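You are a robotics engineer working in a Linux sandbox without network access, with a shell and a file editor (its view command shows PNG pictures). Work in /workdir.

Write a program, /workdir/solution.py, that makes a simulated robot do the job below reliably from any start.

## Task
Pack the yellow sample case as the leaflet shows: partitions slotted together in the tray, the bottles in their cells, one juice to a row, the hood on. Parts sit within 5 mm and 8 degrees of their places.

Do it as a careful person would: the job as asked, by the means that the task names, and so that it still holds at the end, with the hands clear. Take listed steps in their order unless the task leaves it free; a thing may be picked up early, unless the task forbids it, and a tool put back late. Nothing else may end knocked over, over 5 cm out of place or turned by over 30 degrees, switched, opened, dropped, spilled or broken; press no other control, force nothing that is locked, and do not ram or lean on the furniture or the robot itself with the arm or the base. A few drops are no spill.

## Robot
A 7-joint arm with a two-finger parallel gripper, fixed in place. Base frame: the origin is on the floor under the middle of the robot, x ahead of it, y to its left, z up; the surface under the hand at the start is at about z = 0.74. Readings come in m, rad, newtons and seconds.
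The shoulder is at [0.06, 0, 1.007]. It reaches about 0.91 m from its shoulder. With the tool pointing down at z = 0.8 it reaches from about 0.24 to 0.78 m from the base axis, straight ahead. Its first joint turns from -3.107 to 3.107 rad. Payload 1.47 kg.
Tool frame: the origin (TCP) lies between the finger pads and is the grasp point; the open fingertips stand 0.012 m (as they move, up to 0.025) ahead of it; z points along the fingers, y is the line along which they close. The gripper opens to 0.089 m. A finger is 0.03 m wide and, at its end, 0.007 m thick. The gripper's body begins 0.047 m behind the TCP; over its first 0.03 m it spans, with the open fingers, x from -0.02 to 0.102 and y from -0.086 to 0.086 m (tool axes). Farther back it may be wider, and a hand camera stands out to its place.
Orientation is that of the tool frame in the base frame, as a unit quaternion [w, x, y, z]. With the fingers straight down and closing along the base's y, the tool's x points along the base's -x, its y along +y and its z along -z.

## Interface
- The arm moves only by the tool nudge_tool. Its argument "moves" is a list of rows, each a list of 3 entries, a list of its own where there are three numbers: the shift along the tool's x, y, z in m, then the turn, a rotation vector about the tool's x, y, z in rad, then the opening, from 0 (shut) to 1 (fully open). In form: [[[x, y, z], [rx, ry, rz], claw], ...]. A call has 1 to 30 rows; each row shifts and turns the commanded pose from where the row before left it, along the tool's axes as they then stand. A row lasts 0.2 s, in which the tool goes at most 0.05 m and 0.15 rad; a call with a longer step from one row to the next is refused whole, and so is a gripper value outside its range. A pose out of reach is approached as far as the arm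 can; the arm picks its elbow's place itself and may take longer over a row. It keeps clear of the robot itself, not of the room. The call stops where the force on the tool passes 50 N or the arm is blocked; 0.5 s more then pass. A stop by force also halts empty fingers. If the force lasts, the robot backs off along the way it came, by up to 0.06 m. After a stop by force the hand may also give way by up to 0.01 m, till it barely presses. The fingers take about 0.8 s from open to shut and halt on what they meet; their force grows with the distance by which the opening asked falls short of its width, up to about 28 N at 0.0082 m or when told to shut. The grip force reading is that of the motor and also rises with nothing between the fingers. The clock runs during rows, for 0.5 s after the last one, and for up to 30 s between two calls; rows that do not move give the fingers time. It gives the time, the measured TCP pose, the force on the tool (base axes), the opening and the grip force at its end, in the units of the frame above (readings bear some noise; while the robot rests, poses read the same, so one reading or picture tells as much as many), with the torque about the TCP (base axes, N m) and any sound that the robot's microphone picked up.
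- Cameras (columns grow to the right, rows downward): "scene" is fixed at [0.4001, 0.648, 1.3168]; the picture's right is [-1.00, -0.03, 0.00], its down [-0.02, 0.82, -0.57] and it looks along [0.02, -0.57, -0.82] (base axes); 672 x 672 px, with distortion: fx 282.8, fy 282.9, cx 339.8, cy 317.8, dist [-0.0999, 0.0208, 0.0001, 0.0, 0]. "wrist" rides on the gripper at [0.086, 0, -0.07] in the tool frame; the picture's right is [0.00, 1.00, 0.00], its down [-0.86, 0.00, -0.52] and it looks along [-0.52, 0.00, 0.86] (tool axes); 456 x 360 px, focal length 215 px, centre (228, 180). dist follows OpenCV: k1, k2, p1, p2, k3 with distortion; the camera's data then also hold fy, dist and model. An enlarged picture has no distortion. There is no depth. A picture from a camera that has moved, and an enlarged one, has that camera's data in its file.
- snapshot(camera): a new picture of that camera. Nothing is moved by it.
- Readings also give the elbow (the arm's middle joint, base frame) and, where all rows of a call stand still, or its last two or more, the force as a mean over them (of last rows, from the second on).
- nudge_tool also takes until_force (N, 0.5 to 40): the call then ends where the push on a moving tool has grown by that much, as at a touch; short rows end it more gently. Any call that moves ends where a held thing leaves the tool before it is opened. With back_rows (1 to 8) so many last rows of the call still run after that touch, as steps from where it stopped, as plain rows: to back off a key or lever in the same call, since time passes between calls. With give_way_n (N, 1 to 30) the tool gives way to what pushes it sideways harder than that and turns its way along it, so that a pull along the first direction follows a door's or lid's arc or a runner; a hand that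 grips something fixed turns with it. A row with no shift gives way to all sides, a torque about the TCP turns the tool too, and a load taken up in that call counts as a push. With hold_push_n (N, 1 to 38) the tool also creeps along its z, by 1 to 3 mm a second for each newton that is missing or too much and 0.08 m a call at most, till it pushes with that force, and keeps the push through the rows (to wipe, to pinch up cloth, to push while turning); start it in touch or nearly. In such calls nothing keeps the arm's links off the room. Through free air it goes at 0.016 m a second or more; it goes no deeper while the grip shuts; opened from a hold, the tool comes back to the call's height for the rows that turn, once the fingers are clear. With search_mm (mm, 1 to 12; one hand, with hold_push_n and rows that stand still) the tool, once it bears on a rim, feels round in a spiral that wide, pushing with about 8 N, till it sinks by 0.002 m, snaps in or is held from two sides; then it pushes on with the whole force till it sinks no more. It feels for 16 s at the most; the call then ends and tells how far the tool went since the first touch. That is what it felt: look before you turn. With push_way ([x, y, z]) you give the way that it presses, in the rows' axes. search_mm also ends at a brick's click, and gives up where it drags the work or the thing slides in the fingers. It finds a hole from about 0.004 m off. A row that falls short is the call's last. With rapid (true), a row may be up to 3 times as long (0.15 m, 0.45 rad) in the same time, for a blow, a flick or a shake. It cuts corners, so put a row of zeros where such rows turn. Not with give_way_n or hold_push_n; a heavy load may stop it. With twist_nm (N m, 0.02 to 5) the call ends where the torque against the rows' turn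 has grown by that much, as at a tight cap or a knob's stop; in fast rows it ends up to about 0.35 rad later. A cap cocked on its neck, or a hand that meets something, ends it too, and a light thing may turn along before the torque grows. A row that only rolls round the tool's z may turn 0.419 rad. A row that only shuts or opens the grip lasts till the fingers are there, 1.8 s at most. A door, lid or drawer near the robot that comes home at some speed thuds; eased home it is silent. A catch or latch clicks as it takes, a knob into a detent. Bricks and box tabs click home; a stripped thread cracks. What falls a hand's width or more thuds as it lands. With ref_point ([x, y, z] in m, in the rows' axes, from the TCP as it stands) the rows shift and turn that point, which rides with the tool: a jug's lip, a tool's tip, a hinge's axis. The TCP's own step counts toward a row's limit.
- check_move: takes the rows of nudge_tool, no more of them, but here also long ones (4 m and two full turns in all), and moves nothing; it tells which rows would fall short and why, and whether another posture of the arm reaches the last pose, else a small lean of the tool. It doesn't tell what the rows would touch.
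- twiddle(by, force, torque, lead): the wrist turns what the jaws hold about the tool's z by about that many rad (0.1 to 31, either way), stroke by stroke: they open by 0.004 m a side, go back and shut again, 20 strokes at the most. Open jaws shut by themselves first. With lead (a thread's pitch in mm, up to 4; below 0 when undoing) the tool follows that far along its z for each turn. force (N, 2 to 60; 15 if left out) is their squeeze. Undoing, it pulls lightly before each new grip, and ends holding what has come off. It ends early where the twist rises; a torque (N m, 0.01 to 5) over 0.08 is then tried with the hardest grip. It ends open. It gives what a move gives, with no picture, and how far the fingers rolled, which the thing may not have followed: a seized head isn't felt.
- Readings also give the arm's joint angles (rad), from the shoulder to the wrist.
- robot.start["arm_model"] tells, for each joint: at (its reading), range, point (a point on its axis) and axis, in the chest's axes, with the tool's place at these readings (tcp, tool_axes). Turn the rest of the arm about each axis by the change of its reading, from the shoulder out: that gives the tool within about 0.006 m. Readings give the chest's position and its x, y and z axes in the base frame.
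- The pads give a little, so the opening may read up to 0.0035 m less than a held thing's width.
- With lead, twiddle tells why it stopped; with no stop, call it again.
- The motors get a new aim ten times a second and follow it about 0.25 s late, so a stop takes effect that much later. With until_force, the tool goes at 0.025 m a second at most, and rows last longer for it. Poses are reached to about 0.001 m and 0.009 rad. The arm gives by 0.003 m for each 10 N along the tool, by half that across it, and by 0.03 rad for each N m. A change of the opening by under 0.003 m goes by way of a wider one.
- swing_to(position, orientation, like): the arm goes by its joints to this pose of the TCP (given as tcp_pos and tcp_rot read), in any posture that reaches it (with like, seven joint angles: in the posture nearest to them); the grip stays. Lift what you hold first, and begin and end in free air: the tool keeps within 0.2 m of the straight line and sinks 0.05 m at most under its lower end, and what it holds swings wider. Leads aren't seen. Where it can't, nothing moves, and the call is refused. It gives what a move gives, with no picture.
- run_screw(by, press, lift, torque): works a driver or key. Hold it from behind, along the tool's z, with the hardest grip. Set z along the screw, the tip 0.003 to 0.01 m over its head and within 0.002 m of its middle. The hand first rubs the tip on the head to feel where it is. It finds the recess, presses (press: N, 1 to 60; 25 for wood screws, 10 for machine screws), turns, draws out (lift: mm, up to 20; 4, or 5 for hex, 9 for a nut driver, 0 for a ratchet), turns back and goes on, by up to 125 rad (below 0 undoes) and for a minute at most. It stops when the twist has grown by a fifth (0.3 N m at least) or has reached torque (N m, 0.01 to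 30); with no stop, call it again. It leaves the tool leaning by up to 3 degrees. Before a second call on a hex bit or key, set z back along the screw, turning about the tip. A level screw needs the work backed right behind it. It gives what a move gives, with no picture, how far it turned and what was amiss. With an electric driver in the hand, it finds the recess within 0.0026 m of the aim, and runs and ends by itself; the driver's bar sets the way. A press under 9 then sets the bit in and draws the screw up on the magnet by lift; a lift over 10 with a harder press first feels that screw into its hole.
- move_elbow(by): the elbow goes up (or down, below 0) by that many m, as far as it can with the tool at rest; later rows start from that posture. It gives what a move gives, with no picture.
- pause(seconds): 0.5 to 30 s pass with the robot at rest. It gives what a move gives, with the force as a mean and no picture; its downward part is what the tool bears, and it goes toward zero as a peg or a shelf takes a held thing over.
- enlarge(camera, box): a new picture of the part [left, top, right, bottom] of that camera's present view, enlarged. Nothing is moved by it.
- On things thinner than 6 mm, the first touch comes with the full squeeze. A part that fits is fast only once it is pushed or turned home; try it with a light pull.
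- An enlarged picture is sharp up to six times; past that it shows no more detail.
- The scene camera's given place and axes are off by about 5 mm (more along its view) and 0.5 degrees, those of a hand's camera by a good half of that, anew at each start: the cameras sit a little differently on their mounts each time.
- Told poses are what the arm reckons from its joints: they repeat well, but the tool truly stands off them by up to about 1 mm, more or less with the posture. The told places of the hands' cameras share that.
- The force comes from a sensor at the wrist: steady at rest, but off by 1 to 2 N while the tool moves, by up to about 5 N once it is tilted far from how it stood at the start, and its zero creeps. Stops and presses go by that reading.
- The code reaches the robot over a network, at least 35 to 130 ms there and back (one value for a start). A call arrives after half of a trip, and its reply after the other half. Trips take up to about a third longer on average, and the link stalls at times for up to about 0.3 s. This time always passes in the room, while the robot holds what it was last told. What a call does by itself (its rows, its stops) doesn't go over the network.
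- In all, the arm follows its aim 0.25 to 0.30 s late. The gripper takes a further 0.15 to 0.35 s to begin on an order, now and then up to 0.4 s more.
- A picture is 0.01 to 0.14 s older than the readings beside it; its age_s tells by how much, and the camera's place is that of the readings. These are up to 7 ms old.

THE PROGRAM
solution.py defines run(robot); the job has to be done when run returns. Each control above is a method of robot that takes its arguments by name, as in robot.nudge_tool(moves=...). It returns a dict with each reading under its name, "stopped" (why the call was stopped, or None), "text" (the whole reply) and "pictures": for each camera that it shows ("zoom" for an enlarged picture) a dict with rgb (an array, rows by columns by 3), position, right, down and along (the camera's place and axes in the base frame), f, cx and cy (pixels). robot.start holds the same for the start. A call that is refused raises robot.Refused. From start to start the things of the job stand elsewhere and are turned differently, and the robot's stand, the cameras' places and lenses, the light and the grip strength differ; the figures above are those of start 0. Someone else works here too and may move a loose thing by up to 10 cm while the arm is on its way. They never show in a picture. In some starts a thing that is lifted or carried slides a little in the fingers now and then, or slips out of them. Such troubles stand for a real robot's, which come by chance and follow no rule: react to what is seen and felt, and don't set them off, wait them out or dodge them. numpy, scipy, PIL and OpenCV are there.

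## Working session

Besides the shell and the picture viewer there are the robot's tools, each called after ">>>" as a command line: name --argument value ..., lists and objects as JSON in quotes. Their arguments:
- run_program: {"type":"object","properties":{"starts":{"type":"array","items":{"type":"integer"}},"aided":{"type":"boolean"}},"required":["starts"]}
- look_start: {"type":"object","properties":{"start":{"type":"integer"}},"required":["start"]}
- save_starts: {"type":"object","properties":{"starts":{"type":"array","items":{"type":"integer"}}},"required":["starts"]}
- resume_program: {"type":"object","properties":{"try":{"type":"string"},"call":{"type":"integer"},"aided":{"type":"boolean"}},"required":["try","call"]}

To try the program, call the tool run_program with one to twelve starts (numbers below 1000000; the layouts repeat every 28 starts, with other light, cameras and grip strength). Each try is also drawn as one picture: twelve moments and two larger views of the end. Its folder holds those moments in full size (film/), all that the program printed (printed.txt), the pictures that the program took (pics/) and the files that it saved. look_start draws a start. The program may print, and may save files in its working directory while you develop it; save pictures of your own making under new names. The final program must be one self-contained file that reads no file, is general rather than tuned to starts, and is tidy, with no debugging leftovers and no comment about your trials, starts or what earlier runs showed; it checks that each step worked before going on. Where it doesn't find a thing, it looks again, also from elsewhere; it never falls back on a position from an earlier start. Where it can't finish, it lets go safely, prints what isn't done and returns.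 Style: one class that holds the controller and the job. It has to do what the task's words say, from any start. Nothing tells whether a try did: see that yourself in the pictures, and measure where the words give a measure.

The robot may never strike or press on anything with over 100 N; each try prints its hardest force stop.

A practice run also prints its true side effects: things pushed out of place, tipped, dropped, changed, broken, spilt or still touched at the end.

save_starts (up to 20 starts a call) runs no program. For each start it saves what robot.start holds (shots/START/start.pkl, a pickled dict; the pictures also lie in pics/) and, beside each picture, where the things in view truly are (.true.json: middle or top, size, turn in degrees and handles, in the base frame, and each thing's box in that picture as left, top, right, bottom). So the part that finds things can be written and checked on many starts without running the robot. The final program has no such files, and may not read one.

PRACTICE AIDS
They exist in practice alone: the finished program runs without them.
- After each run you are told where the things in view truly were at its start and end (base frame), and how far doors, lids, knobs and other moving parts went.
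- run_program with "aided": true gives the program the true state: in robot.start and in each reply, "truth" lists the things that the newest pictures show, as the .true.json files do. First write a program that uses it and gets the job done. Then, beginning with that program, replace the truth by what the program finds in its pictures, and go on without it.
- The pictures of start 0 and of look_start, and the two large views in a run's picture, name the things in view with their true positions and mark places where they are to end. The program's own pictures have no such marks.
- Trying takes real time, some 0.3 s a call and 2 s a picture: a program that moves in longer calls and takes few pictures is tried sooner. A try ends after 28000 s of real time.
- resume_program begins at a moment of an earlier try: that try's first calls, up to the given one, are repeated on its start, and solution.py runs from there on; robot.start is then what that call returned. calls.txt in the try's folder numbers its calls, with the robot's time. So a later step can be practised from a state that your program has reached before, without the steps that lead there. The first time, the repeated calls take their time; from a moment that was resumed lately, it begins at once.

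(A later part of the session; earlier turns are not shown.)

```bash
cd /workdir && cat src/z_debug.py; cat dev/x_edge.py; cat dev/preset.py; cat dev/sum.py; cat dev/ed.py; ls runs | tail -30
```

```text
import pickle, traceback, time as clock
np.set_printoptions(suppress=True, precision=1, linewidth=200)
LOG = open('log.txt', 'w')
def log(*a): print(*a, file=LOG, flush=True)
NAMES = {'tray': 'shelf tray', 'hood': 'case hood', 'holder': 'partition holder', 'orange bottle': 'orange juice bottle', 'apple bottle': 'apple juice bottle'}
def brief(p): return None if p.T is None else '%s t%.0f h%.0f' % ((apply(p.T, p.shape.middle) * 1e3).round().astype(int).tolist(), tilt(p.T) / DEG, heading(p.T) / DEG)
PRESET = None
class Debug(CasePacker):
    pics = []; fits = []; truth = []; time = 0; last = None; quiet = False; events = []; merits = []
    def take_readings(self, reply):
        super().take_readings(reply); self.truth = reply.get('truth') or self.truth; self.time = reply['time']; self.last = reply
        if reply.get('stopped') or 'out of reach' in reply.get('text', '') or 'sound' in reply.get('text', ''):
            log('   t%.0f' % self.time, [l[:50] if l[0] == 's' else l[43:170] for l in reply['text'].split('\n') if l.startswith(('stopped', 'out of', 'sound'))], self.tool[:3, 3] * 1e3, self.force)
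    def view_of(self, p):
        v = super().view_of(p); v.n = len(self.pics)
        self.pics.append(dict(rgb=cv2.imencode('.png', p['rgb'])[1], f=p['f'], cx=p['cx'], cy=p['cy'], T=self.tool.copy(), w=self.width, truth=self.truth, mount=self.mount.copy(), gain=self.gain, time=self.time)); return v
    def err(self, part):
        name = part.name.rstrip(' 123'); c = [t for t in self.truth if t['name'] == NAMES.get(name, name)]
        if not c or part.T is None: return ''
        mid = apply(part.T, part.shape.middle); t = min(c, key=lambda t: norm(t['centre'] - mid))
        return 'ERR %s yaw %.1f tilt %.1f/%d' % (part.T[:3, :3].T @ (mid - t['centre']) * 1e3, 0 if part.shape is BOTTLE or t['tilt'] > 20 else (heading(part.T) / DEG - t['yaw'] + 90) % 180 - 90, tilt(part.T) / DEG, t['tilt'])
    def state(self):
        return dict(parts=[(p.name, None if p.T is None else p.T.copy(), p.packed, p.racked) for p in [self.tray, self.holder] + self.steps], table=self.table, leaflet=self.leaflet.T, overview=[v.n for v in self.overview], mount=self.mount.copy(), tool=self.tool.copy(), tone=self.table_tone, gain=self.gain, pic=len(self.pics))
    def event(self, kind, part=None):
        self.events.append(dict(self.state(), kind=kind, part=part and part.name)); return 'e%d' % (len(self.events) - 1)
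    def note(self, part, T0, views, r, free=None, frame=None):
        D = inv(T0) @ part.T
        self.fits.append(dict(name=part.name, T0=T0, T=part.T.copy(), views=[v.n for v in views], free=free, frame=frame, support=r, held=part is self.held, mount=self.mount.copy(), others=[(p.name, p.T.copy()) for p in self.known() if p is not part]))
        log('  f%d t%.0f' % (len(self.fits) - 1, self.time), part.name, 'HELD' if part is self.held else '', [v.n for v in views], '%.2f' % r, 'd', D[:3, 3] * 1e3, turn_of(D) / DEG, self.err(part))
    def fit(self, part, views, free, frame=None, mount_free=freedom()):
        T0 = part.T.copy(); r = super().fit(part, views, free, frame, mount_free)
        if self.quiet: self.tried.append((r, views))
        else: self.note(part, T0, views, r, free, frame)
        return r
    def fit_in_hand(self, part, views):
        T0 = part.T.copy(); self.quiet, self.tried = True, []; r = super().fit_in_hand(part, views); self.quiet = False; self.note(part, T0, views, r, part.free); return r
    def locate_stray(self, part):
        T0 = part.T.copy(); self.quiet, self.tried = True, []; e = self.event('stray', part)
        try: super().locate_stray(part)
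        finally:
            self.quiet = False
            if self.tried and part.T is not None: self.note(part, T0, self.tried[-1][1], max(t[0] for t in self.tried[-20:]))
            log('NOTE stray', e, part.name, brief(part), self.err(part), 'f%d' % (len(self.fits) - 1))
    def seek(self, points, tint, views, last=None):
        T, m = super().seek(points, tint, views, last); self.merits.append('%s%.0f' % (tint[0], m * 100)); return T, m
    def seek_in_space(self, *a):
        T, m = super().seek_in_space(*a); self.merits.append('S%.0f' % (m * 100)); return T, m
    def survey(self):
        self.merits = []; super().survey(); log('SURVEY', self.event('survey'), [v.n for v in self.overview], ' '.join(self.merits), 'table %.0f %.1f' % (self.table[:2, 3] @ self.table[:2, 0] * 1e3, heading(self.table) / DEG))
        log('  ', '; '.join('%s %s' % (p.name[:5], brief(p)) for p in [self.tray, self.holder] + self.steps if not p.packed and not p.racked))
    def calibrate(self):
        super().calibrate(); D = inv(self.MOUNT) @ self.mount; log('MOUNT', D[:3, 3] * 1e3, turn_of(D) * 1e3)
    def lower_in(self, part, seat):
        r = super().lower_in(part, seat); log('  lower_in', r, 'left %.1f' % ((part.T[2, 3] - TABLE - part.seat[2, 3]) * 1e3), self.force); return r
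    def ease(self, part):
        log('NOTE ease', self.event('ease', part), part.name, 't%.0f' % self.time); super().ease(part)
    def set_down(self, T):
        log('NOTE set_down', self.held.name, T[:3, 3] * 1e3, 'tilt %.0f slant %.0f' % (tilt(T) / DEG, slant(T @ inv(self.grip)) / DEG)); super().set_down(T)
    def drag(self, part, tool, shift):
        log('NOTE drag', part.name, shift * 1e3, 'slant %.0f' % (slant(tool) / DEG)); super().drag(part, tool, shift)
    def pack(self, part):
        if '!' + part.name in SCENARIO: raise SystemExit
        log('PACK', part.name, 't%.0f' % self.time); super().pack(part)
    troubles = 0
    def next_step(self):
        if self.troubles > 4 + len(SCENARIO): raise SystemError('too many troubles')
        try: super().next_step()
        except Exception as e: self.troubles += 1; log('TROUBLE', 't%.0f' % self.time, str(e), [l.split()[-1] for l in traceback.format_exc().split('\n') if 'File' in l][4:]); raise
    def grasp(self, part, grip, width, askew):
        try: super().grasp(part, grip, width, askew)
        finally: log('NOTE' if slant(self.tool) > .5 or width > .03 else ' ', ' grasp', part.name, 'slant %.0f roll %.2f stretch %.3f w %.1f F %.1f z %.1f' % (slant(self.tool) / DEG, roll(self.tool), stretch(self.tool), self.width * 1e3, self.last['grip_force'], self.tool[2, 3] * 1e3), self.force, 'q', np.array(self.last['joint angles']) - [bearing(self.tool[:3, 3]), 0, 0, 0, 0, 0, 0])
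    DROPS = []
    def put_in(self, part):
        if part.name in self.DROPS:
            self.DROPS.remove(part.name); u = self.dice.uniform(0, 1.05) ** 1.3
            a, b = polar(self.tool), polar(hand(self.tray.T[:3, 3] * [1, 1, 0] + 1.01 * UP, bearing(self.tray.T[:3, 3])))
            self.travel(from_polar(*(a + (b - a) * u))); d = inv(self.tool)[:3, :3] @ (unit(from_polar(*b)[:3, 3] - from_polar(*a)[:3, 3]) * self.dice.uniform(0, .025) + self.dice.normal(size=3) * .004)
            r = self.dice.normal(size=3) * .025; self.held = None; part.T = None; self.claw = (self.width + .02) / .089
            self.send([self.tool @ pose(d * k, r * k) for k in (1, 2, 3)]); log('NOTE test drop', part.name, self.tool[:3, 3] * 1e3); raise RuntimeError('test drop')
        return super().put_in(part)
    def work(self):
        for s in SCENARIO:
            if s[0] == '@':
                for p in self.steps[:[p.name for p in self.steps].index(s[1:])]: p.packed, p.racked = True, False
        if PRESET:
            self.mount, self.mishaps = np.array(PRESET['mount']), 1
            for p, (n, T, pk, rk) in zip([self.tray, self.holder] + self.steps, PRESET['parts']):
                p.packed, p.racked = pk, rk
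                if p in (self.tray, self.holder): p.T, p.measured = np.array(T), True
            self.holder.home = self.holder.T
        if self.DROPS: self.PATIENCE += len(self.DROPS)
        super().work()
def run(robot):
    d = Debug(robot); d.dice = np.random.default_rng(int(robot.start['pictures']['wrist']['rgb'].sum())); d.DROPS = list(SCENARIO)
    try: d.run()
    except (SystemExit, SystemError) as e: print('stop', e)
    finally: pickle.dump(dict(pics=d.pics, fits=d.fits, events=d.events), open('dbg.pkl', 'wb'))

def run(robot):
    d = Debug(robot); d.dice = np.random.default_rng(0); d.DROPS = []
    d.mount, d.mishaps = np.array(PRESET['mount']), 1
    for p, (n, T, pk, rk) in zip([d.tray, d.holder] + d.steps, PRESET['parts']):
        p.packed, p.racked = pk, rk
        if p in (d.tray, d.holder): p.T, p.measured = np.array(T), True
    d.survey(); part = next(p for p in d.cards if not p.packed); d.mishaps = 0
    d.locate(part); home = part.T.copy()
    widths = []
    send = d.send
    def spy(path, **k):
        r = robot.nudge_tool(moves=d.rows(path), **k); d.take_readings(r); widths.append('%.1f/%.1f%s' % (d.width * 1e3, r['grip_force'], '!' * ('left the' in (r['stopped'] or '')))); return not r['stopped'] or 'left the' in r['stopped']
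    d.send = spy
    def true_z():
        d.take_readings(dict(d.last, truth=robot.snapshot(camera='scene')['truth'])); c = [t for t in d.truth if t['name'] == part.name.rstrip(' 12')]
        return min(c, key=lambda t: norm(t['centre'] - d.tool[:3, 3]))['centre'][2] * 1e3 if c else 0
    for squeeze, skim in TRIALS:
        try:
            part.T = part.T if part.T is not None else home
            d.locate_stray(part); grip = next(d.grips(part, part.edge_holds))
            d.set_opening(grip.opening); d.go(grip.tool @ pose((0, 0, -0.045))); d.line(grip.tool @ pose((0, 0, -0.008)), d.GENTLE)
            d.feel(grip.tool @ pose((0, 0, 0.004)), d.CREEP, 3); z0 = d.tool[2, 3]; d.line(d.tool @ pose((0, 0, -skim * MM)))
            widths.clear(); d.set_opening(0.08 - squeeze * MM); d.rest(); F = d.force.copy(); T = d.tool.copy()
            d.follow(between(d.tool, raised(d.tool, .025), d.GENTLE)); d.rest()
            for dz in (.06, 0): d.follow(between(d.tool, raised(T, dz + .025), d.GENTLE))
            for dz in (.2, .025): d.follow(between(d.tool, raised(T, dz), d.FAST))
            held = d.last['grip_force']
            d.feel(raised(T, -.002), .004, 3); w = ' '.join(widths); d.set_opening(.089); d.rise()
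            print('sq %.1f skim %.1f x%.0f touch %.1f' % (squeeze, skim, grip.hold.T[0, 3] * 1e3, z0 * 1e3), F, w)
        except (RuntimeError, StopIteration) as e:
            print('sq', squeeze, repr(e)); d.set_opening(.089); d.survey()
# python dev/preset.py RUN_startN time : append the state of the first survey after that time to solution.py; prints the call to resume from
import sys,pickle,glob
d=glob.glob(f'/workdir/runs/{sys.argv[1]}*')[0]; D=pickle.load(open(d+'/dbg.pkl','rb')); t=float(sys.argv[2])
e=next(e for e in D['events'] if e['kind']=='survey' and D['pics'][e['overview'][0]]['time']>t)
open('/workdir/solution.py','a').write('PRESET = %r\n'%dict(mount=e['mount'].tolist(),parts=[(n,None if T is None else T.tolist(),bool(pk),bool(rk)) for n,T,pk,rk in e['parts']]))
print(next(l for l in open(d+'/calls.txt') if float(l.split()[1])>t and 'snapshot' in l))
import sys,glob,re
for d in sorted(glob.glob(f'/workdir/runs/{sys.argv[1]}*')):
    try: L=open(d+'/log.txt').read().split('\n')
    except Exception: print(d,'no log'); continue
    print('==',d.split('/')[-1],'layout',int(d.split('start')[-1])%28, [l for l in L if l.startswith('MOUNT')][:1])
    cur=''; low={}
    for i,l in enumerate(L):
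        if l.startswith('PACK'): cur=l[5:]
        if l.startswith(('TROUBLE','NOTE')) or 'lower_in False' in l or 'sound' in l or 'out of reach' in l and i>0: print('  ',i,cur,'|',l.strip()[:190])
        m=re.match(r'  (f\d+) t\d+ ([a-z ]+?)(?: \d)? (HELD)? ?\[[\d, ]+\] ([\d.]+) d',l)
        if m:
            k=m[2].strip()[:5]+('H' if m[3] else ''); low[k]=min(low.get(k,(9,'')),(float(m[4]),m[1]))
            e=re.search(r'ERR \[(.*?)\] yaw (\S+) tilt (\S+)/(\d+)',l)
            if e:
                v=[float(x) for x in e[1].split()]
                if max(abs(v[0]),abs(v[1]))>2.5 or abs(v[2])>4 or abs(float(e[2]))>1.3 or abs(float(e[3])-int(e[4]))>2.5: print('   ERR',l.strip()[:150])
    print('   low',' '.join(f'{k}:{v[0]:.2f}({v[1]})' for k,v in low.items() if v[0]<.72))
A,B,C,D,J,Z=['/workdir/src/'+n for n in ('a_geometry.py','b_helpers.py','c_arm.py','d_eyes.py','e_job.py','z_debug.py')]
def sub(f,a,b,n=1):
    s=open(f).read(); assert s.count(a)>=1,('missing',f,a); assert n!=1 or s.count(a)==1,(f,a,s.count(a)); open(f,'w').write(s.replace(a,b))
def span(f,a,b,new):
    s=open(f).read(); i=s.index(a); j=s.index(b,i+1); open(f,'w').write(s[:i]+new+s[j:])
036_start318
036_start322
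036_start327
037_start288
038_start303
039_start322
040_start309
041_start303
042_start328
042_start329
042_start330
042_start331
042_start332
042_start333
042_start334
042_start335
042_start336
042_start337
043_start333
044_start334
045_start336
046_start330
046_start338
046_start339
046_start340
046_start341
046_start342
046_start343
046_start344
047_start343
```

```bash
cd /workdir && export OMP_NUM_THREADS=1; cat runs/047_start343/printed.txt | cut -c1-220 | head -40; echo; python dev/sum.py 046_start338 | cut -c1-200; head -5 runs/047_start343/calls.txt; ls runs/047_start343
```

```text
sq 1.2 skim 1.2 x32 touch 752.3 [-0.6  0.2  3.1] 80.0/4.8 80.0/4.7 80.0/3.7 80.0/4.2 80.0/4.3 80.0/3.5 80.0/4.4 80.0/4.4 80.0/4.7
sq 1.2 skim 1.8 x32 touch 753.4 [1.3 0.1 2.7] 79.6/1.2 79.6/1.7 78.8/0.1 78.8/0.1 78.8/0.2 78.8/0.1 78.8/0.1 78.8/0.0 79.6/1.9
sq 1.2 RuntimeError('the arm fell short of a pose')
sq 2.0 skim 1.2 x0 touch 752.6 [-0.6 -0.1  3.4] 80.0/6.1 80.0/6.6 80.0/5.9 80.0/6.5 80.0/6.0 80.0/5.9 80.0/6.4 80.0/6.0 80.0/6.1
sq 2.0 RuntimeError('the arm fell short of a pose')
sq 2.0 skim 2.6 x32 touch 753.6 [0.9 0.6 2.7] 78.8/1.6 78.8/2.0 77.5/0.1 77.5/0.0 77.5/0.1 77.5/0.1 77.5/0.0 77.5/0.2 78.0/0.3
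sq 3.0 RuntimeError('the arm fell short of a pose')
sq 3.0 RuntimeError('the arm fell short of a pose')
sq 3.0 skim 2.6 x32 touch 753.0 [ 1.1 -0.6  3.4] 80.0/8.2 80.0/8.4 80.0/8.0 80.0/7.7 77.2/0.0! 77.2/0.0 77.2/0.1 77.2/0.1 78.8/1.8
sq 1.2 skim 1.2 x0 touch 752.4 [ 0.3 -2.   6.1] 80.0/4.1 80.0/3.5 80.0/3.6 80.0/3.7 80.0/3.7 80.0/3.5 80.0/3.5 80.0/4.4 80.0/3.7
sq 1.2 skim 1.8 x32 touch 753.0 [1.2 0.3 2.5] 80.0/3.3 80.0/4.1 80.0/4.1 80.0/3.9 80.0/3.4 80.0/3.2 80.0/4.2 80.0/3.4 80.0/3.9
sq 1.2 skim 2.6 x-16 touch 752.3 [-0.9  0.4  3. ] 80.0/4.3 80.0/4.7 80.0/4.5 80.0/4.7 80.0/4.3 77.5/0.1! 78.8/0.0 78.8/0.0 78.8/0.1
sq 2.0 skim 1.2 x32 touch 753.2 [ 0.6 -1.7  4. ] 79.6/3.9 79.6/3.3 79.6/3.1 79.6/3.9 79.6/3.4 79.6/2.8 79.6/3.6 79.6/3.9 80.0/3.7
sq 2.0 skim 1.8 x32 touch 752.4 [ 0.5 -2.4  6.3] 80.0/6.0 80.0/5.9 80.0/5.4 80.0/6.0 80.0/6.0 80.0/6.4 80.0/6.0 80.0/5.9 80.0/6.1
sq 2.0 skim 2.6 x32 touch 752.8 [ 1.1 -0.4  2.8] 80.0/3.9 80.0/3.9 80.0/3.4 80.0/3.5 80.0/3.9 80.0/4.4 80.0/4.1 80.0/3.9 80.0/4.3
sq 3.0 skim 1.2 x32 touch 752.4 [-0.5  0.4  4.9] 80.4/8.3 80.4/8.2 80.4/8.0 80.4/7.8 80.4/8.0 80.4/8.4 80.4/7.1 80.4/7.9 80.4/7.9
sq 3.0 skim 1.8 x32 touch 752.5 [-1.1  0.   5.5] 80.4/7.9 80.4/7.7 80.4/8.6 80.4/7.1 80.4/7.6 80.4/7.8 80.4/8.0 80.4/7.8 80.4/7.3
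sq 3.0 RuntimeError('the arm fell short of a pose')

== 046_start338 layout 2 ['MOUNT [-0.4 -3.6  1.4] [4.9 3.1 2. ]']
   ERR f8 t62 short partition 2  [10, 11] 0.47 d [-8.4 -0.1  0.1] [ 2.  -0.  -0.1] ERR [ -8.5 -48.5   1.8] yaw 0.2 tilt 2.0/2
   ERR f9 t62 long partition  [10, 11] 0.26 d [ 2.9  0.2 -0.1] [ 2.2 -0.  -0. ] ERR [ 3.  95.9 -3.7] yaw 0.3 tilt 2.2/2
   17 long partition t51 | NOTE ease e1 long partition t62
   ERR f14 t72 long partition  [12, 13] 0.30 d [5.4 0.3 0. ] [ 2.3  0.  -0.2] ERR [ 5.2 96.  -3.9] yaw 0.2 tilt 2.3/2
   ERR f16 t72 short partition 2  [12, 13] 0.25 d [-3.5 -0.1 -0.1] [ 2.1 -0.  -0.1] ERR [ -3.7 -48.4   1.6] yaw 0.3 tilt 2.1/2
   ERR f22 t96 short partition 2  [14, 15] 0.54 d [-1.8 -0.3 -0.1] [-4.5  0.   0. ] ERR [ -2.  -43.1  -3.6] yaw 0.4 tilt 4.5/4
   ERR f23 t96 long partition  [14, 15] 0.20 d [-0.6  0.1 -0.2] [-0.7  0.   0. ] ERR [-0.7 93.8  1. ] yaw 0.4 tilt 0.7/5
   34 long partition t51 | NOTE test drop long partition [ 215.2  553.1 1043.7]
   35 long partition t51 | TROUBLE t112 test drop ['put_in']
   40 long partition t136 | NOTE stray e3 long partition [207, 607, 806] t25 h-67 ERR [0.7 0.1 0.4] yaw 0.0 tilt 25.0/25 f27
   41 long partition t136 | NOTE ease e4 long partition t163
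   43 long partition t136 | NOTE set_down long partition [ 82.6 490.9 764.8] tilt 36 slant 30
   45 long partition t136 | NOTE stray e5 long partition [105, 485, 742] t89 h-116 ERR [-0.5 -1.2 -0.9] yaw 0.0 tilt 88.9/90 f28
   46 long partition t136 | NOTE ease e6 long partition t219
   47 long partition t136 | NOTE drag long partition [27.7 11.5  0. ] slant 1
   50 long partition t136 | NOTE stray e7 long partition [126, 491, 743] t88 h-117 ERR [-0.4 -1.9 -0.5] yaw 0.0 tilt 88.4/90 f29
   51 long partition t136 | NOTE ease e8 long partition t264
   53 long partition t136 | NOTE  grasp long partition slant 2 roll -0.35 stretch 0.419 w 89.0 F 0.1 z 756.4 [-0.2 -0.1 -0.3] q [-0.3  0.5  0.3  2.1 -0.3  0.6  0.6]
   54 long partition t136 | TROUBLE t288 the fingers missed the long partition ['fetch', 'ease', 'ease', 'take', 'grasp', 'grasp']
   59 long partition t313 | NOTE stray e10 long partition [126, 490, 743] t89 h63 ERR [ 0.3  1.8 -0.3] yaw 0.0 tilt 88.7/90 f30
   60 long partition t313 | NOTE ease e11 long partition t339
   61 long partition t313 | NOTE drag long partition [11.5 27.7  0. ] slant 1
   64 long partition t313 | NOTE stray e12 long partition [137, 514, 742] t89 h63 ERR [ 0.4  1.3 -1. ] yaw 0.0 tilt 89.4/90 f31
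   65 long partition t313 | NOTE ease e13 long partition t391
   68 long partition t313 | NOTE  grasp long partition slant 0 roll -0.34 stretch 0.415 w 89.0 F 0.2 z 757.3 [ 0.2  0.1 -0.4] q [-0.3  0.4  0.2  2.2 -0.2  0.6  0.5]
   69 long partition t313 | TROUBLE t416 the fingers missed the long partition ['fetch', 'ease', 'ease', 'take', 'grasp', 'grasp']
   74 long partition t441 | NOTE stray e15 long partition [136, 517, 743] t90 h-116 ERR [-0.  -1.8 -0.5] yaw 0.0 tilt 89.8/90 f32
   75 long partition t441 | NOTE ease e16 long partition t467
   77 long partition t441 | NOTE  grasp long partition slant 0 roll -0.35 stretch 0.390 w 80.0 F 5.5 z 756.1 [-0.9 -0.1  3.3] q [-0.2  0.4  0.2  2.3 -0.1  0.5  0.5]
   78 long partition t441 | NOTE set_down long partition [ 56.4 507.7 741.5] tilt 90 slant 0
   81 long partition t441 | NOTE stray e17 long partition [29, 479, 743] t90 h-45 ERR [-0.1  1.7  0.3] yaw 0.0 tilt 89.7/90 f33
   82 long partition t441 | TROUBLE t545 the arm fell short of a pose ['fetch', 'take', 'go', 'travel', 'follow']
   87 long partition t570 | NOTE stray e19 long partition [29, 479, 742] t90 h135 ERR [ 0.4 -1.4  0.3] yaw 0.0 tilt 90.2/90 f34
   89 long partition t570 | TROUBLE t612 the arm fell short of a pose ['fetch', 'take', 'go', 'travel', 'follow']
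   94 long partition t636 | NOTE stray e21 long partition [29, 479, 742] t90 h-45 ERR [-0.1  1.2  0.3] yaw 0.0 tilt 90.4/90 f35
   95 long partition t636 | NOTE  grasp long partition slant 66 roll 0.60 stretch 0.366 w 25.0 F 0.1 z 774.4 [-0.4  0.2 -0.2] q [-0.5  0.8  0.9  2.2 -1.9  1.6  1.1]
   96 long partition t636 | TROUBLE t691 the fingers missed the long partition ['fetch', 'take', 'grasp', 'grasp']
   101 long partition t720 | NOTE stray e23 long partition [103, 482, 743] t90 h132 ERR [ 0.5 -1.6 -0.6] yaw 0.0 tilt 89.7/90 f36
   102 long partition t720 | NOTE ease e24 long partition t746
   103 long partition t720 | NOTE drag long partition [-21.2  21.2   0. ] slant 0
   106 long partition t720 | NOTE stray e25 long partition [86, 499, 742] t90 h-48 ERR [-0.4  1.3  0.1] yaw 0.0 tilt 89.6/90 f37
   107 long partition t720 | NOTE ease e26 long partition t797
   109 long partition t720 | NOTE  grasp long partition slant 0 roll -2.35 stretch 0.424 w 79.7 F 2.2 z 757.0 [0.7 0.4 2.5] q [-0.2  0.5  0.1  2.1 -0.1  0.6  2.4]
   110 long partition t720 | TROUBLE t827 the long partition slipped out of the fingers ['fetch', 'ease', 'ease', 'lift', 'line', 'follow', 'send']
   115 long partition t854 | NOTE stray e28 long partition [86, 500, 742] t90 h132 ERR [ 0.6 -1.3 -0.2] yaw 0.0 tilt 90.1/90 f38
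   116 long partition t854 | NOTE ease e29 long partition t880
   118 long partition t854 | NOTE  grasp long partition slant 0 roll -2.35 stretch 0.425 w 80.0 F 3.5 z 755.9 [-0.7  0.6  2.1] q [-0.3  0.5  0.3  2.1 -0.2  0.6  2.5]
   119 long partition t854 | NOTE set_down long partition [ 24.2 539.6 741.5] tilt 90 slant 0
   122 long partition t854 | NOTE stray e30 long partition [-4, 510, 742] t90 h135 ERR [ 0.2 -1.1 -0.4] yaw 0.0 tilt 90.3/90 f39
   123 long partition t854 | NOTE  grasp long partition slant 67 roll 0.45 stretch 0.420 w 3.2 F 24.8 z 774.7 [-0.1  0.5  2.4] q [-0.3  0.9  0.9  2.  -1.7  1.8  1. ]
   129 long partition t854 | lower_in False left 43.3 [-0.3  0.1 -0.3]
   ERR f49 t1027 short partition 2  [110, 111] 0.27 d [-5.  -0.1 -0. ] [-4.6  0.   0. ] ERR [ -5.3 -42.   -3.5] yaw -0.4 tilt 4.6/5
   ERR f60 t1082 short partition 2  [121, 122] 0.17 d [-5.5 -0.6  0. ] [ 1.   0.  -0.2] ERR [ -5.  -98.1   1.8] yaw 0.2 tilt 1.0/0
   156 short partition 2 t1071 | NOTE test drop short partition 2 [ 292.4  505.  1015.2]
   157 short partition 2 t1071 | TROUBLE t1104 test drop ['put_in']
   162 short partition 2 t1131 | NOTE stray e32 short partition 2 [336, 664, 743] t90 h125 ERR [0.4 2.2 0. ] yaw 0.0 tilt 89.6/90 f62
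   163 short partition 2 t1131 | NOTE ease e33 short partition 2 t1158
   164 short partition 2 t1131 | NOTE  grasp short partition 2 slant 0 roll 1.01 stretch 0.635 w 80.0 F 5.8 z 756.2 [-0.8 -1.9  6.3] q [-0.1  1.2  0.3  0.8 -0.3  1.2 -0.9]
   165 short partition 2 t1131 | NOTE set_down short partition 2 [ 24.2 537.3 741.5] tilt 90 slant 0
   168 short partition 2 t1131 | NOTE stray e34 short partition 2 [-4, 510, 742] t91 h-45 ERR [-0.4  0.8  0.6] yaw 0.0 tilt 90.8/90 f63
   169 short partition 2 t1131 | NOTE  grasp short partition 2 slant 66 roll 0.56 stretch 0.366 w 3.2 F 25.1 z 775.0 [0.7 0.4 2.7] q [-0.4  0.8  0.9  2.2 -1.8  1.7  1.1]
   192 orange bottle 2 t1321 | NOTE test drop orange bottle 2 [ 309.7  469.9 1025.8]
   193 orange bottle 2 t1321 | TROUBLE t1343 test drop ['put_in']
   low short:0.17(f60) long :0.20(f23)
1 1.1 s nudge_tool
2 4.7 s swing_to
3 5.5 s nudge_tool
4 8.9 s nudge_tool
5 9.9 s nudge_tool
calls.txt
film
film.png
log.txt
pics
printed.txt
solution.py
```

```bash
cd /workdir && sed -n 76,100p runs/046_start338/log.txt | cut -c1-250; echo; cat runs/047_start343/log.txt | cut -c1-200 | head -50; grep -n "" runs/046_start338/calls.txt | awk '$2>505 && $2<550' | head -40
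```

```text
NOTE ease e16 long partition t467
   t486 ['stopped in row 8: the force on the tool changed by'] [109.2 462.8 754. ] [ 0.2 -0.9  3.1]
NOTE  grasp long partition slant 0 roll -0.35 stretch 0.390 w 80.0 F 5.5 z 756.1 [-0.9 -0.1  3.3] q [-0.2  0.4  0.2  2.3 -0.1  0.5  0.5]
NOTE set_down long partition [ 56.4 507.7 741.5] tilt 90 slant 0
   t505 ['stopped in row 10: the force on the tool changed b'] [-14.8 522.  755.8] [0.  0.4 0.5]
  f33 t528 long partition  [52, 53, 54] 0.91 d [ 0.8 -1.5  0. ] [-0.5 -0.3  0. ] ERR [-0.1  1.7  0.3] yaw 0.0 tilt 89.7/90
NOTE stray e17 long partition [29, 479, 743] t90 h-45 ERR [-0.1  1.7  0.3] yaw 0.0 tilt 89.7/90 f33
TROUBLE t545 the arm fell short of a pose ['fetch', 'take', 'go', 'travel', 'follow']
SURVEY e18 [55, 56, 57, 58, 59, 60] y91 y90 y92 b68 g59 g17 g52 g0 g43 g0 o92 o58 o88 o58 o80 o58 S70 table 349 45.3
   tray [291, 500, 765] t0 h-41; holde [54, 681, 752] t0 h-33; long  [32, 479, 750] t79 h-45; orang [108, 604, 796] t0 h-178; orang [248, 371, 796] t0 h68; orang [224, 620, 796] t0 h-113; apple [372, 293, 796] t0 h135; apple [373, 175, 796] t0 h70; a
PACK long partition t570
  f34 t597 long partition  [61, 62, 63] 0.91 d [-2.4 14.2 76. ] [   2.3 -178.6   16.3] ERR [ 0.4 -1.4  0.3] yaw 0.0 tilt 90.2/90
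NOTE stray e19 long partition [29, 479, 742] t90 h135 ERR [ 0.4 -1.4  0.3] yaw 0.0 tilt 90.2/90 f34
   t612 ["can: row 18 (row 18: the arm would meet the robot's body; short by 0.004 m and 0.07 rad)"] [ -16.4  450.5 1010.2] [ 0.3  0.2 -0.5]
TROUBLE t612 the arm fell short of a pose ['fetch', 'take', 'go', 'travel', 'follow']
SURVEY e20 [64, 65, 66, 67, 68, 69] y93 y93 y90 b68 g62 g0 g53 g0 g48 g0 o96 o57 o96 o57 o83 o57 S78 table 349 45.3
   tray [291, 500, 765] t0 h-41; holde [54, 681, 752] t0 h-33; long  [33, 479, 752] t93 h138; orang [108, 603, 796] t0 h-163; orang [224, 621, 796] t0 h76; orang [245, 372, 796] t0 h-53; apple [377, 289, 796] t0 h-101; apple [375, 180, 796] t0 h-38; 
PACK long partition t636
  f35 t663 long partition  [70, 71, 72] 0.91 d [ 1.8 11.2  3.8] [  5.   -4.2 173.6] ERR [-0.1  1.2  0.3] yaw 0.0 tilt 90.4/90
NOTE stray e21 long partition [29, 479, 742] t90 h-45 ERR [-0.1  1.2  0.3] yaw 0.0 tilt 90.4/90 f35
NOTE  grasp long partition slant 66 roll 0.60 stretch 0.366 w 25.0 F 0.1 z 774.4 [-0.4  0.2 -0.2] q [-0.5  0.8  0.9  2.2 -1.9  1.6  1.1]
TROUBLE t691 the fingers missed the long partition ['fetch', 'take', 'grasp', 'grasp']
SURVEY e22 [73, 74, 75, 76, 77, 78] y92 y86 y90 b68 g66 g20 g59 g0 g53 g0 o93 o50 o93 o50 o84 o50 S79 table 349 45.2
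   tray [291, 500, 765] t0 h-41; holde [54, 681, 752] t0 h-33; long  [106, 481, 749] t79 h132; orang [109, 604, 796] t0 h-81; orang [225, 619, 796] t0 h-83; orang [246, 371, 796] t0 h-171; apple [374, 174, 796] t0 h-97; apple [373, 293, 796] t0 h149;
PACK long partition t720

SURVEY e0 [0, 1, 2, 3, 4, 5] y90 y86 y81 b79 g64 g0 g59 g0 g58 g0 o88 o32 o77 o17 o62 o17 S56 table 349 45.1
   tray [309, 333, 765] t0 h128; holde [77, 607, 752] t0 h-60; short [239, 497, 742] t89 h-145; orang [713, 122, 796] t0 h164; orang [88, 474, 796] t0 h-82; orang [155, 717, 796] t0 h-45; apple [635, 
  f0 t1078 short partition 2  [6, 7, 8] 0.97 d [ 1.  -0.5  0.4] [-0.8 -3.2  0.3] ERR [-0.3 -1.2 -0.2] yaw 0.0 tilt 90.0/90
NOTE stray e1 short partition 2 [240, 497, 742] t90 h-142 ERR [-0.3 -1.2 -0.2] yaw 0.0 tilt 90.0/90 f0
  f1 t1107 short partition 2  [9, 10, 11] 0.96 d [-0.1 -0.4  0.2] [ 0.1 -0.  -0.3] ERR [-0.4 -1.6 -0. ] yaw 0.0 tilt 89.9/90
NOTE stray e2 short partition 2 [240, 497, 743] t90 h-142 ERR [-0.4 -1.6 -0. ] yaw 0.0 tilt 89.9/90 f1
   t1124 ['stopped in row 9: the force on the tool changed by'] [265.6 517.1 752.3] [0.1 0.  0.4]
   t1139 ['stopped in row 7: the force on the tool changed by'] [264.8 517.8 755.9] [0.2 0.1 0.5]
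  f2 t1162 short partition 2  [12, 13, 14] 0.97 d [ 0.8 -0.8 -0.6] [   0.1   -1.7 -179.6] ERR [ 0.5  1.7 -0.1] yaw 0.0 tilt 91.0/90
NOTE stray e3 short partition 2 [239, 497, 743] t91 h38 ERR [ 0.5  1.7 -0.1] yaw 0.0 tilt 91.0/90 f2
   t1179 ['stopped in row 8: the force on the tool changed by'] [265.  516.9 753.4] [-0.1  0.1  0.6]
   t1194 ['stopped in row 7: the force on the tool changed by'] [265.1 517.4 756.5] [-0.2  0.   0.3]
  f3 t1218 short partition 2  [15, 16, 17] 0.97 d [-1.2 -0.2 -0.1] [-0.7 -0.1  0.2] ERR [0.1 1.9 0.5] yaw 0.0 tilt 90.3/90
NOTE stray e4 short partition 2 [238, 497, 743] t90 h38 ERR [0.1 1.9 0.5] yaw 0.0 tilt 90.3/90 f3
   t1238 ['stopped in row 3: the held thing left the tool; th'] [262.6 515.3 765.1] [-0.2  0.2  0.9]
SURVEY e5 [18, 19, 20, 21, 22, 23] y87 y83 y76 b73 g62 g0 g60 g0 g59 g0 o81 o35 o78 o26 o66 o26 S72 table 350 45.0
   tray [309, 333, 765] t0 h128; holde [77, 607, 752] t0 h-60; short [237, 495, 743] t90 h-146; orang [714, 122, 796] t0 h94; orang [89, 473, 796] t0 h126; orang [155, 715, 796] t0 h21; apple [634, 37
  f4 t1291 short partition 2  [24, 25, 26] 0.97 d [ 1.7 -0.6 79.1] [  -1.5 -175.6    0.6] ERR [-0.   1.  -0.6] yaw 0.0 tilt 90.2/90
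NOTE stray e6 short partition 2 [239, 495, 742] t90 h38 ERR [-0.   1.  -0.6] yaw 0.0 tilt 90.2/90 f4
   t1308 ['stopped in row 8: the force on the tool changed by'] [238.4 494.6 752.6] [-0.2  0.   0.8]
   t1323 ['stopped in row 7: the force on the tool changed by'] [238.4 494.1 755.9] [0.1 0.4 0.3]
  f5 t1346 short partition 2  [27, 28, 29] 0.97 d [-1.   0.1  0.9] [-0.7 -0.3  0.1] ERR [0.2 1.6 0.1] yaw 0.0 tilt 89.5/90
NOTE stray e7 short partition 2 [238, 494, 743] t90 h38 ERR [0.2 1.6 0.1] yaw 0.0 tilt 89.5/90 f5
   t1363 ['stopped in row 8: the force on the tool changed by'] [238.3 494.5 752.8] [ 0.  -0.2  0.6]
   t1367 ['stopped in row 3: the held thing left the tool; th'] [238.4 493.9 763.8] [0.  0.4 0.8]
SURVEY e8 [30, 31, 32, 33, 34, 35] y93 y87 y80 b80 g62 g0 g59 g0 g57 g0 o93 o36 o83 o17 o75 o7 S73 table 350 45.0
   tray [309, 333, 765] t0 h128; holde [77, 607, 752] t0 h-60; short [239, 493, 742] t89 h-145; orang [714, 124, 796] t0 h30; orang [88, 474, 796] t0 h-118; orang [156, 722, 796] t0 h-44; apple [635, 
  f6 t1418 short partition 2  [36, 37, 38] 0.98 d [ 1.3 -1.5 -0. ] [-2.2 -2.4 -0.4] ERR [ 0.2 -1.1 -0.2] yaw 0.0 tilt 91.5/90
NOTE stray e9 short partition 2 [239, 493, 742] t91 h-142 ERR [ 0.2 -1.1 -0.2] yaw 0.0 tilt 91.5/90 f6
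   t1435 ['stopped in row 9: the force on the tool changed by'] [264.6 512.1 753.6] [-0.6 -0.1  0.7]
   t1450 ['stopped in row 7: the force on the tool changed by'] [263.9 510.7 757.6] [-0.4  0.2  0.4]
  f7 t1473 short partition 2  [39, 40, 41] 0.96 d [ 1.9  1.1 -0.2] [   0.1    1.3 -179.9] ERR [0.2 0.7 0.1] yaw 0.0 tilt 90.6/90
NOTE stray e10 short partition 2 [237, 492, 742] t91 h38 ERR [0.2 0.7 0.1] yaw 0.0 tilt 90.6/90 f7
   t1491 ['stopped in row 8: the force on the tool changed by'] [262.3 511.4 752.5] [-0.6  0.2  0.7]
   t1501 ['stopped in row 3: the held thing left the tool; th'] [265.7 514.1 829.3] [1.  1.1 3.8]
SURVEY e11 [42, 43, 44, 45, 46, 47] y86 y89 y76 b72 g63 g0 g59 g0 g58 g0 o95 o43 o86 o14 o73 o10 S73 table 349 45.0
   tray [309, 333, 765] t0 h129; holde [77, 608, 752] t0 h-60; short [241, 491, 746] t95 h37; orang [713, 121, 796] t0 h93; orang [86, 479, 796] t0 h-47; orang [155, 722, 796] t0 h-116; apple [635, 37
  f8 t1552 short partition 2  [48, 49, 50] 0.96 d [-2.4 -1.2 83.1] [   1.1 -179.3   -9.6] ERR [-0.4 -1.5 -0. ] yaw 0.0 tilt 90.7/90
NOTE stray e12 short partition 2 [237, 492, 743] t91 h-143 ERR [-0.4 -1.5 -0. ] yaw 0.0 tilt 90.7/90 f8
   t1574 ['stopped in row 3: the held thing left the tool; th'] [213.4 472.6 766.9] [0.3 0.5 0.6]
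SURVEY e13 [51, 52, 53, 54, 55, 56] y90 y79 y78 b78 g65 g0 g61 g0 g58 g0 o91 o30 o87 o11 o62 o11 S50 table 349 45.0
   tray [309, 333, 765] t0 h129; holde [77, 608, 752] t0 h-60; short [242, 490, 743] t90 h30; orang [713, 122, 796] t0 h-43; orang [88, 474, 796] t0 h117; orang [155, 717, 796] t0 h-39; apple [635, 37
  f9 t1624 short partition 2  [57, 58, 59] 0.97 d [-6.2 -0.1 82. ] [  1.6 173.2   0.3] ERR [ 0.2 -1.7 -0.2] yaw 0.0 tilt 90.4/90
NOTE stray e14 short partition 2 [240, 491, 743] t90 h-143 ERR [ 0.2 -1.7 -0.2] yaw 0.0 tilt 90.4/90 f9
   t1648 ['stopped in row 6: the held thing left the tool; th'] [266.2 511.1 833.9] [-0.1  0.4  0.5]
   t1656 ['stopped in row 7: the force on the tool changed by'] [266.6 510.6 758.3] [-0.8  0.9  1. ]
  f10 t1678 short partition 2  [60, 61, 62] 0.98 d [0.4 0.1 0.8] [0.1 0.2 0.3] ERR [ 0.1 -1.6 -0.2] yaw 0.0 tilt 90.3/90
NOTE stray e15 short partition 2 [240, 490, 743] t90 h-143 ERR [ 0.1 -1.6 -0.2] yaw 0.0 tilt 90.3/90 f10
   t1711 ['stopped in row 7: the force on the tool changed by'] [241.7 490.1 755.9] [0.  0.5 0.4]
  f11 t1735 short partition 2  [63, 64, 65] 0.97 d [-0.7 -0.1  0.8] [-0.6  0.1 -0.1] ERR [ 0.2 -1.4  0.1] yaw 0.0 tilt 90.8/90
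336:336 505.1 s nudge_tool
337:337 506.4 s nudge_tool
338:338 508.0 s nudge_tool
339:339 509.9 s nudge_tool
340:340 512.4 s nudge_tool
341:341 513.4 s nudge_tool
342:342 514.5 s nudge_tool
343:343 514.6 s enlarge
344:344 515.6 s nudge_tool
345:345 519.3 s nudge_tool
346:346 520.4 s nudge_tool
347:347 521.4 s nudge_tool
348:348 521.5 s enlarge
349:349 522.5 s nudge_tool
350:350 526.2 s nudge_tool
351:351 527.2 s nudge_tool
352:352 528.5 s nudge_tool
353:353 528.7 s enlarge
354:354 535.4 s check_move
355:355 535.5 s check_move
356:356 535.6 s check_move
357:357 535.7 s check_move
358:358 537.0 s nudge_tool
359:359 538.0 s nudge_tool
360:360 544.9 s nudge_tool
361:361 546.4 s nudge_tool
362:362 549.5 s swing_to
```

```bash
cd /workdir && grep -H -B1 "slipped out" runs/0[2-4]*/log.txt | grep -A1 "left the" | grep -v "^--" | paste - - | sed -E 's/runs\/([0-9]+_start[0-9]+)\/log.txt./\1 /; s/runs\/[^ ]*TROUBLE//; s/\[.stopped in (row [0-9]+)[^]]*\]/\1/; s/ slipped out of the fingers//' | cut -c1-190 | grep partition; echo; python dev/sum.py 046_start330 | grep -v "^   ERR" | cut -c1-170
```

```text
029_start117    t454 row 13 [ 98.  622.7 983.9] [-0.6 -0.4  0.4]	 t455 the short partition 1 ['fetch', 'ease', 'ease', 'lift', 'rise', 'line', 'follow', 'send']
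029_start117    t717 row 3 [198.5 600.7 830.5] [-0.5  0.   0.4]	 t718 the short partition 1 ['fetch', 'ease', 'ease', 'put_aside', 'set_down', 'set_down', 'feel', 'follow', 'send']
029_start117    t908 row 11 [ 261.9  544.1 1010.4] [ 0.  -0.4  0.5]	 t910 the short partition 2 ['put_in', 'travel', 'follow', 'send']
036_start327    t75 row 12 [ 419.   442.1 1008.9] [-0.3  0.2  0.1]	 t76 the long partition ['put_in', 'put_in', 'aim', 'look_at', 'go', 'travel', 'follow', 'send']
046_start340    t1411 row 7 [214.5 460.6 844.7] [ 1.8 -0.5  1.5]	 t1412 the long partition ['fetch', 'ease', 'ease', 'lift', 'rise', 'line', 'follow', 'send']
046_start340    t1679 row 20 [ 216.3  460.1 1009.4] [ 1.9 -0.8  0.3]	 t1680 the long partition ['fetch', 'ease', 'ease', 'lift', 'rise', 'line', 'follow', 'send']
046_start340    t1752 row 10 [210.9 467.8 875.8] [ 1.7 -0.5  0.7]	 t1753 the long partition ['fetch', 'ease', 'ease', 'lift', 'rise', 'line', 'follow', 'send']
046_start341    t886 row 4 [ 40.4 557.7 798.8] [-0.5 -0.2  0.3]	 t887 the short partition 2 ['fetch', 'ease', 'ease', 'lift', 'rise', 'line', 'follow', 'send']
046_start341    t966 row 1 [ 39.8 556.2 779.4] [-0.8 -0.9  0.5]	 t968 the short partition 2 ['fetch', 'ease', 'ease', 'lift', 'rise', 'line', 'follow', 'send']
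046_start341    t1042 row 3 [ 41.3 554.7 778.5] [-1.2 -1.5  0. ]	 t1044 the short partition 2 ['fetch', 'ease', 'ease', 'lift', 'line', 'follow', 'send']
046_start342    t553 row 8 [ 511.7  267.6 1010.6] [-0.4  0.  -0.2]	 t554 the short partition 2 ['fetch', 'ease', 'ease', 'set_down', 'set_down', 'go', 'travel', 'follow', 'send']
046_start343    t1024 row 20 [ 265.3  517.3 1009.6] [ 0.3  0.  -0.3]	 t1025 the short partition 2 ['fetch', 'ease', 'ease', 'lift', 'rise', 'line', 'follow', 'send']

== 046_start330 layout 22 ['MOUNT [ 3.5 -1.3  1.3] [-1.2  0.9 -0.5]']
   18 long partition t49 | NOTE test drop long partition [145.9 632.4 994. ]
   19 long partition t49 | TROUBLE t74 test drop ['put_in']
   24 long partition t98 | NOTE stray e2 long partition [114, 672, 761] t83 h92 ERR [ 1.  -0.9  1.6] yaw 0.0 tilt 82.6/84 f13
   25 long partition t98 | NOTE ease e3 long partition t126
   28 long partition t98 | NOTE set_down orange bottle 3 [371.5 291.1 740. ] tilt 0 slant 12
   31 long partition t98 | NOTE stray e4 long partition [114, 672, 761] t83 h92 ERR [ 0.9 -1.1  1.8] yaw 0.0 tilt 82.7/84 f15
   32 long partition t98 | NOTE ease e5 long partition t184
   33 long partition t98 | TROUBLE t184 there is no room to work in ['fetch', 'ease', 'ease', 'make_room', 'move_bottle_from']
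   38 long partition t217 | NOTE stray e7 long partition [114, 672, 761] t83 h-88 ERR [-0.9  0.9  1.6] yaw 0.0 tilt 82.9/84 f16
   39 long partition t217 | NOTE ease e8 long partition t244
   40 long partition t217 | NOTE drag long partition [ -0. -60.   0.] slant 13
   42 long partition t217 | TROUBLE t267 the arm fell short of a pose ['fetch', 'ease', 'ease', 'drag', 'drag', 'follow']
   47 long partition t296 | NOTE stray e10 long partition [114, 671, 761] t83 h-88 ERR [-0.3  0.5  1.6] yaw 0.0 tilt 82.8/84 f17
   48 long partition t296 | NOTE ease e11 long partition t324
   49 long partition t296 | NOTE drag long partition [ -0. -60.   0.] slant 13
   51 long partition t296 | TROUBLE t345 the arm fell short of a pose ['fetch', 'ease', 'ease', 'drag', 'drag', 'follow']
   56 long partition t372 | NOTE stray e13 long partition [114, 670, 761] t83 h91 ERR [ 0.6 -0.4  1.8] yaw 0.0 tilt 82.9/84 f18
   57 long partition t372 | NOTE ease e14 long partition t400
   58 long partition t372 | NOTE drag long partition [ -0. -60.   0.] slant 13
   60 long partition t372 | TROUBLE t421 the arm fell short of a pose ['fetch', 'ease', 'ease', 'drag', 'drag', 'follow']
   65 long partition t450 | NOTE stray e16 long partition [114, 670, 761] t83 h-89 ERR [-0.2  0.5  1.9] yaw 0.0 tilt 82.7/84 f19
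   66 long partition t450 | NOTE ease e17 long partition t477
   67 long partition t450 | NOTE drag long partition [ -0. -60.   0.] slant 13
   69 long partition t450 | TROUBLE t497 the arm fell short of a pose ['fetch', 'ease', 'ease', 'drag', 'drag', 'follow']
   74 long partition t524 | NOTE stray e19 long partition [114, 669, 761] t82 h91 ERR [ 0.4 -0.3  1.2] yaw 0.0 tilt 82.3/83 f20
   75 long partition t524 | NOTE ease e20 long partition t550
   76 long partition t524 | NOTE drag long partition [ 55.4 -23.    0. ] slant 13
   78 long partition t524 | TROUBLE t577 the arm fell short of a pose ['fetch', 'ease', 'ease', 'drag', 'drag', 'follow']
   83 long partition t604 | NOTE stray e22 long partition [27, 663, 820] t72 h-39 ERR [ 33.9 -88.   53.8] yaw 0.0 tilt 71.7/83 f21
   84 long partition t604 | TROUBLE t631 the long partition is not where it seemed to be ['fetch', 'locate', 'locate_stray', 'locate_stray']
   89 long partition t666 | NOTE stray e24 long partition [21, 670, 821] t77 h161 ERR [-28.2  95.5  54.4] yaw 0.0 tilt 76.6/83 f22
   90 long partition t666 | TROUBLE t695 the long partition is not where it seemed to be ['fetch', 'locate', 'locate_stray', 'locate_stray']
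   low short:0.53(f8) long :0.20(f9)
```

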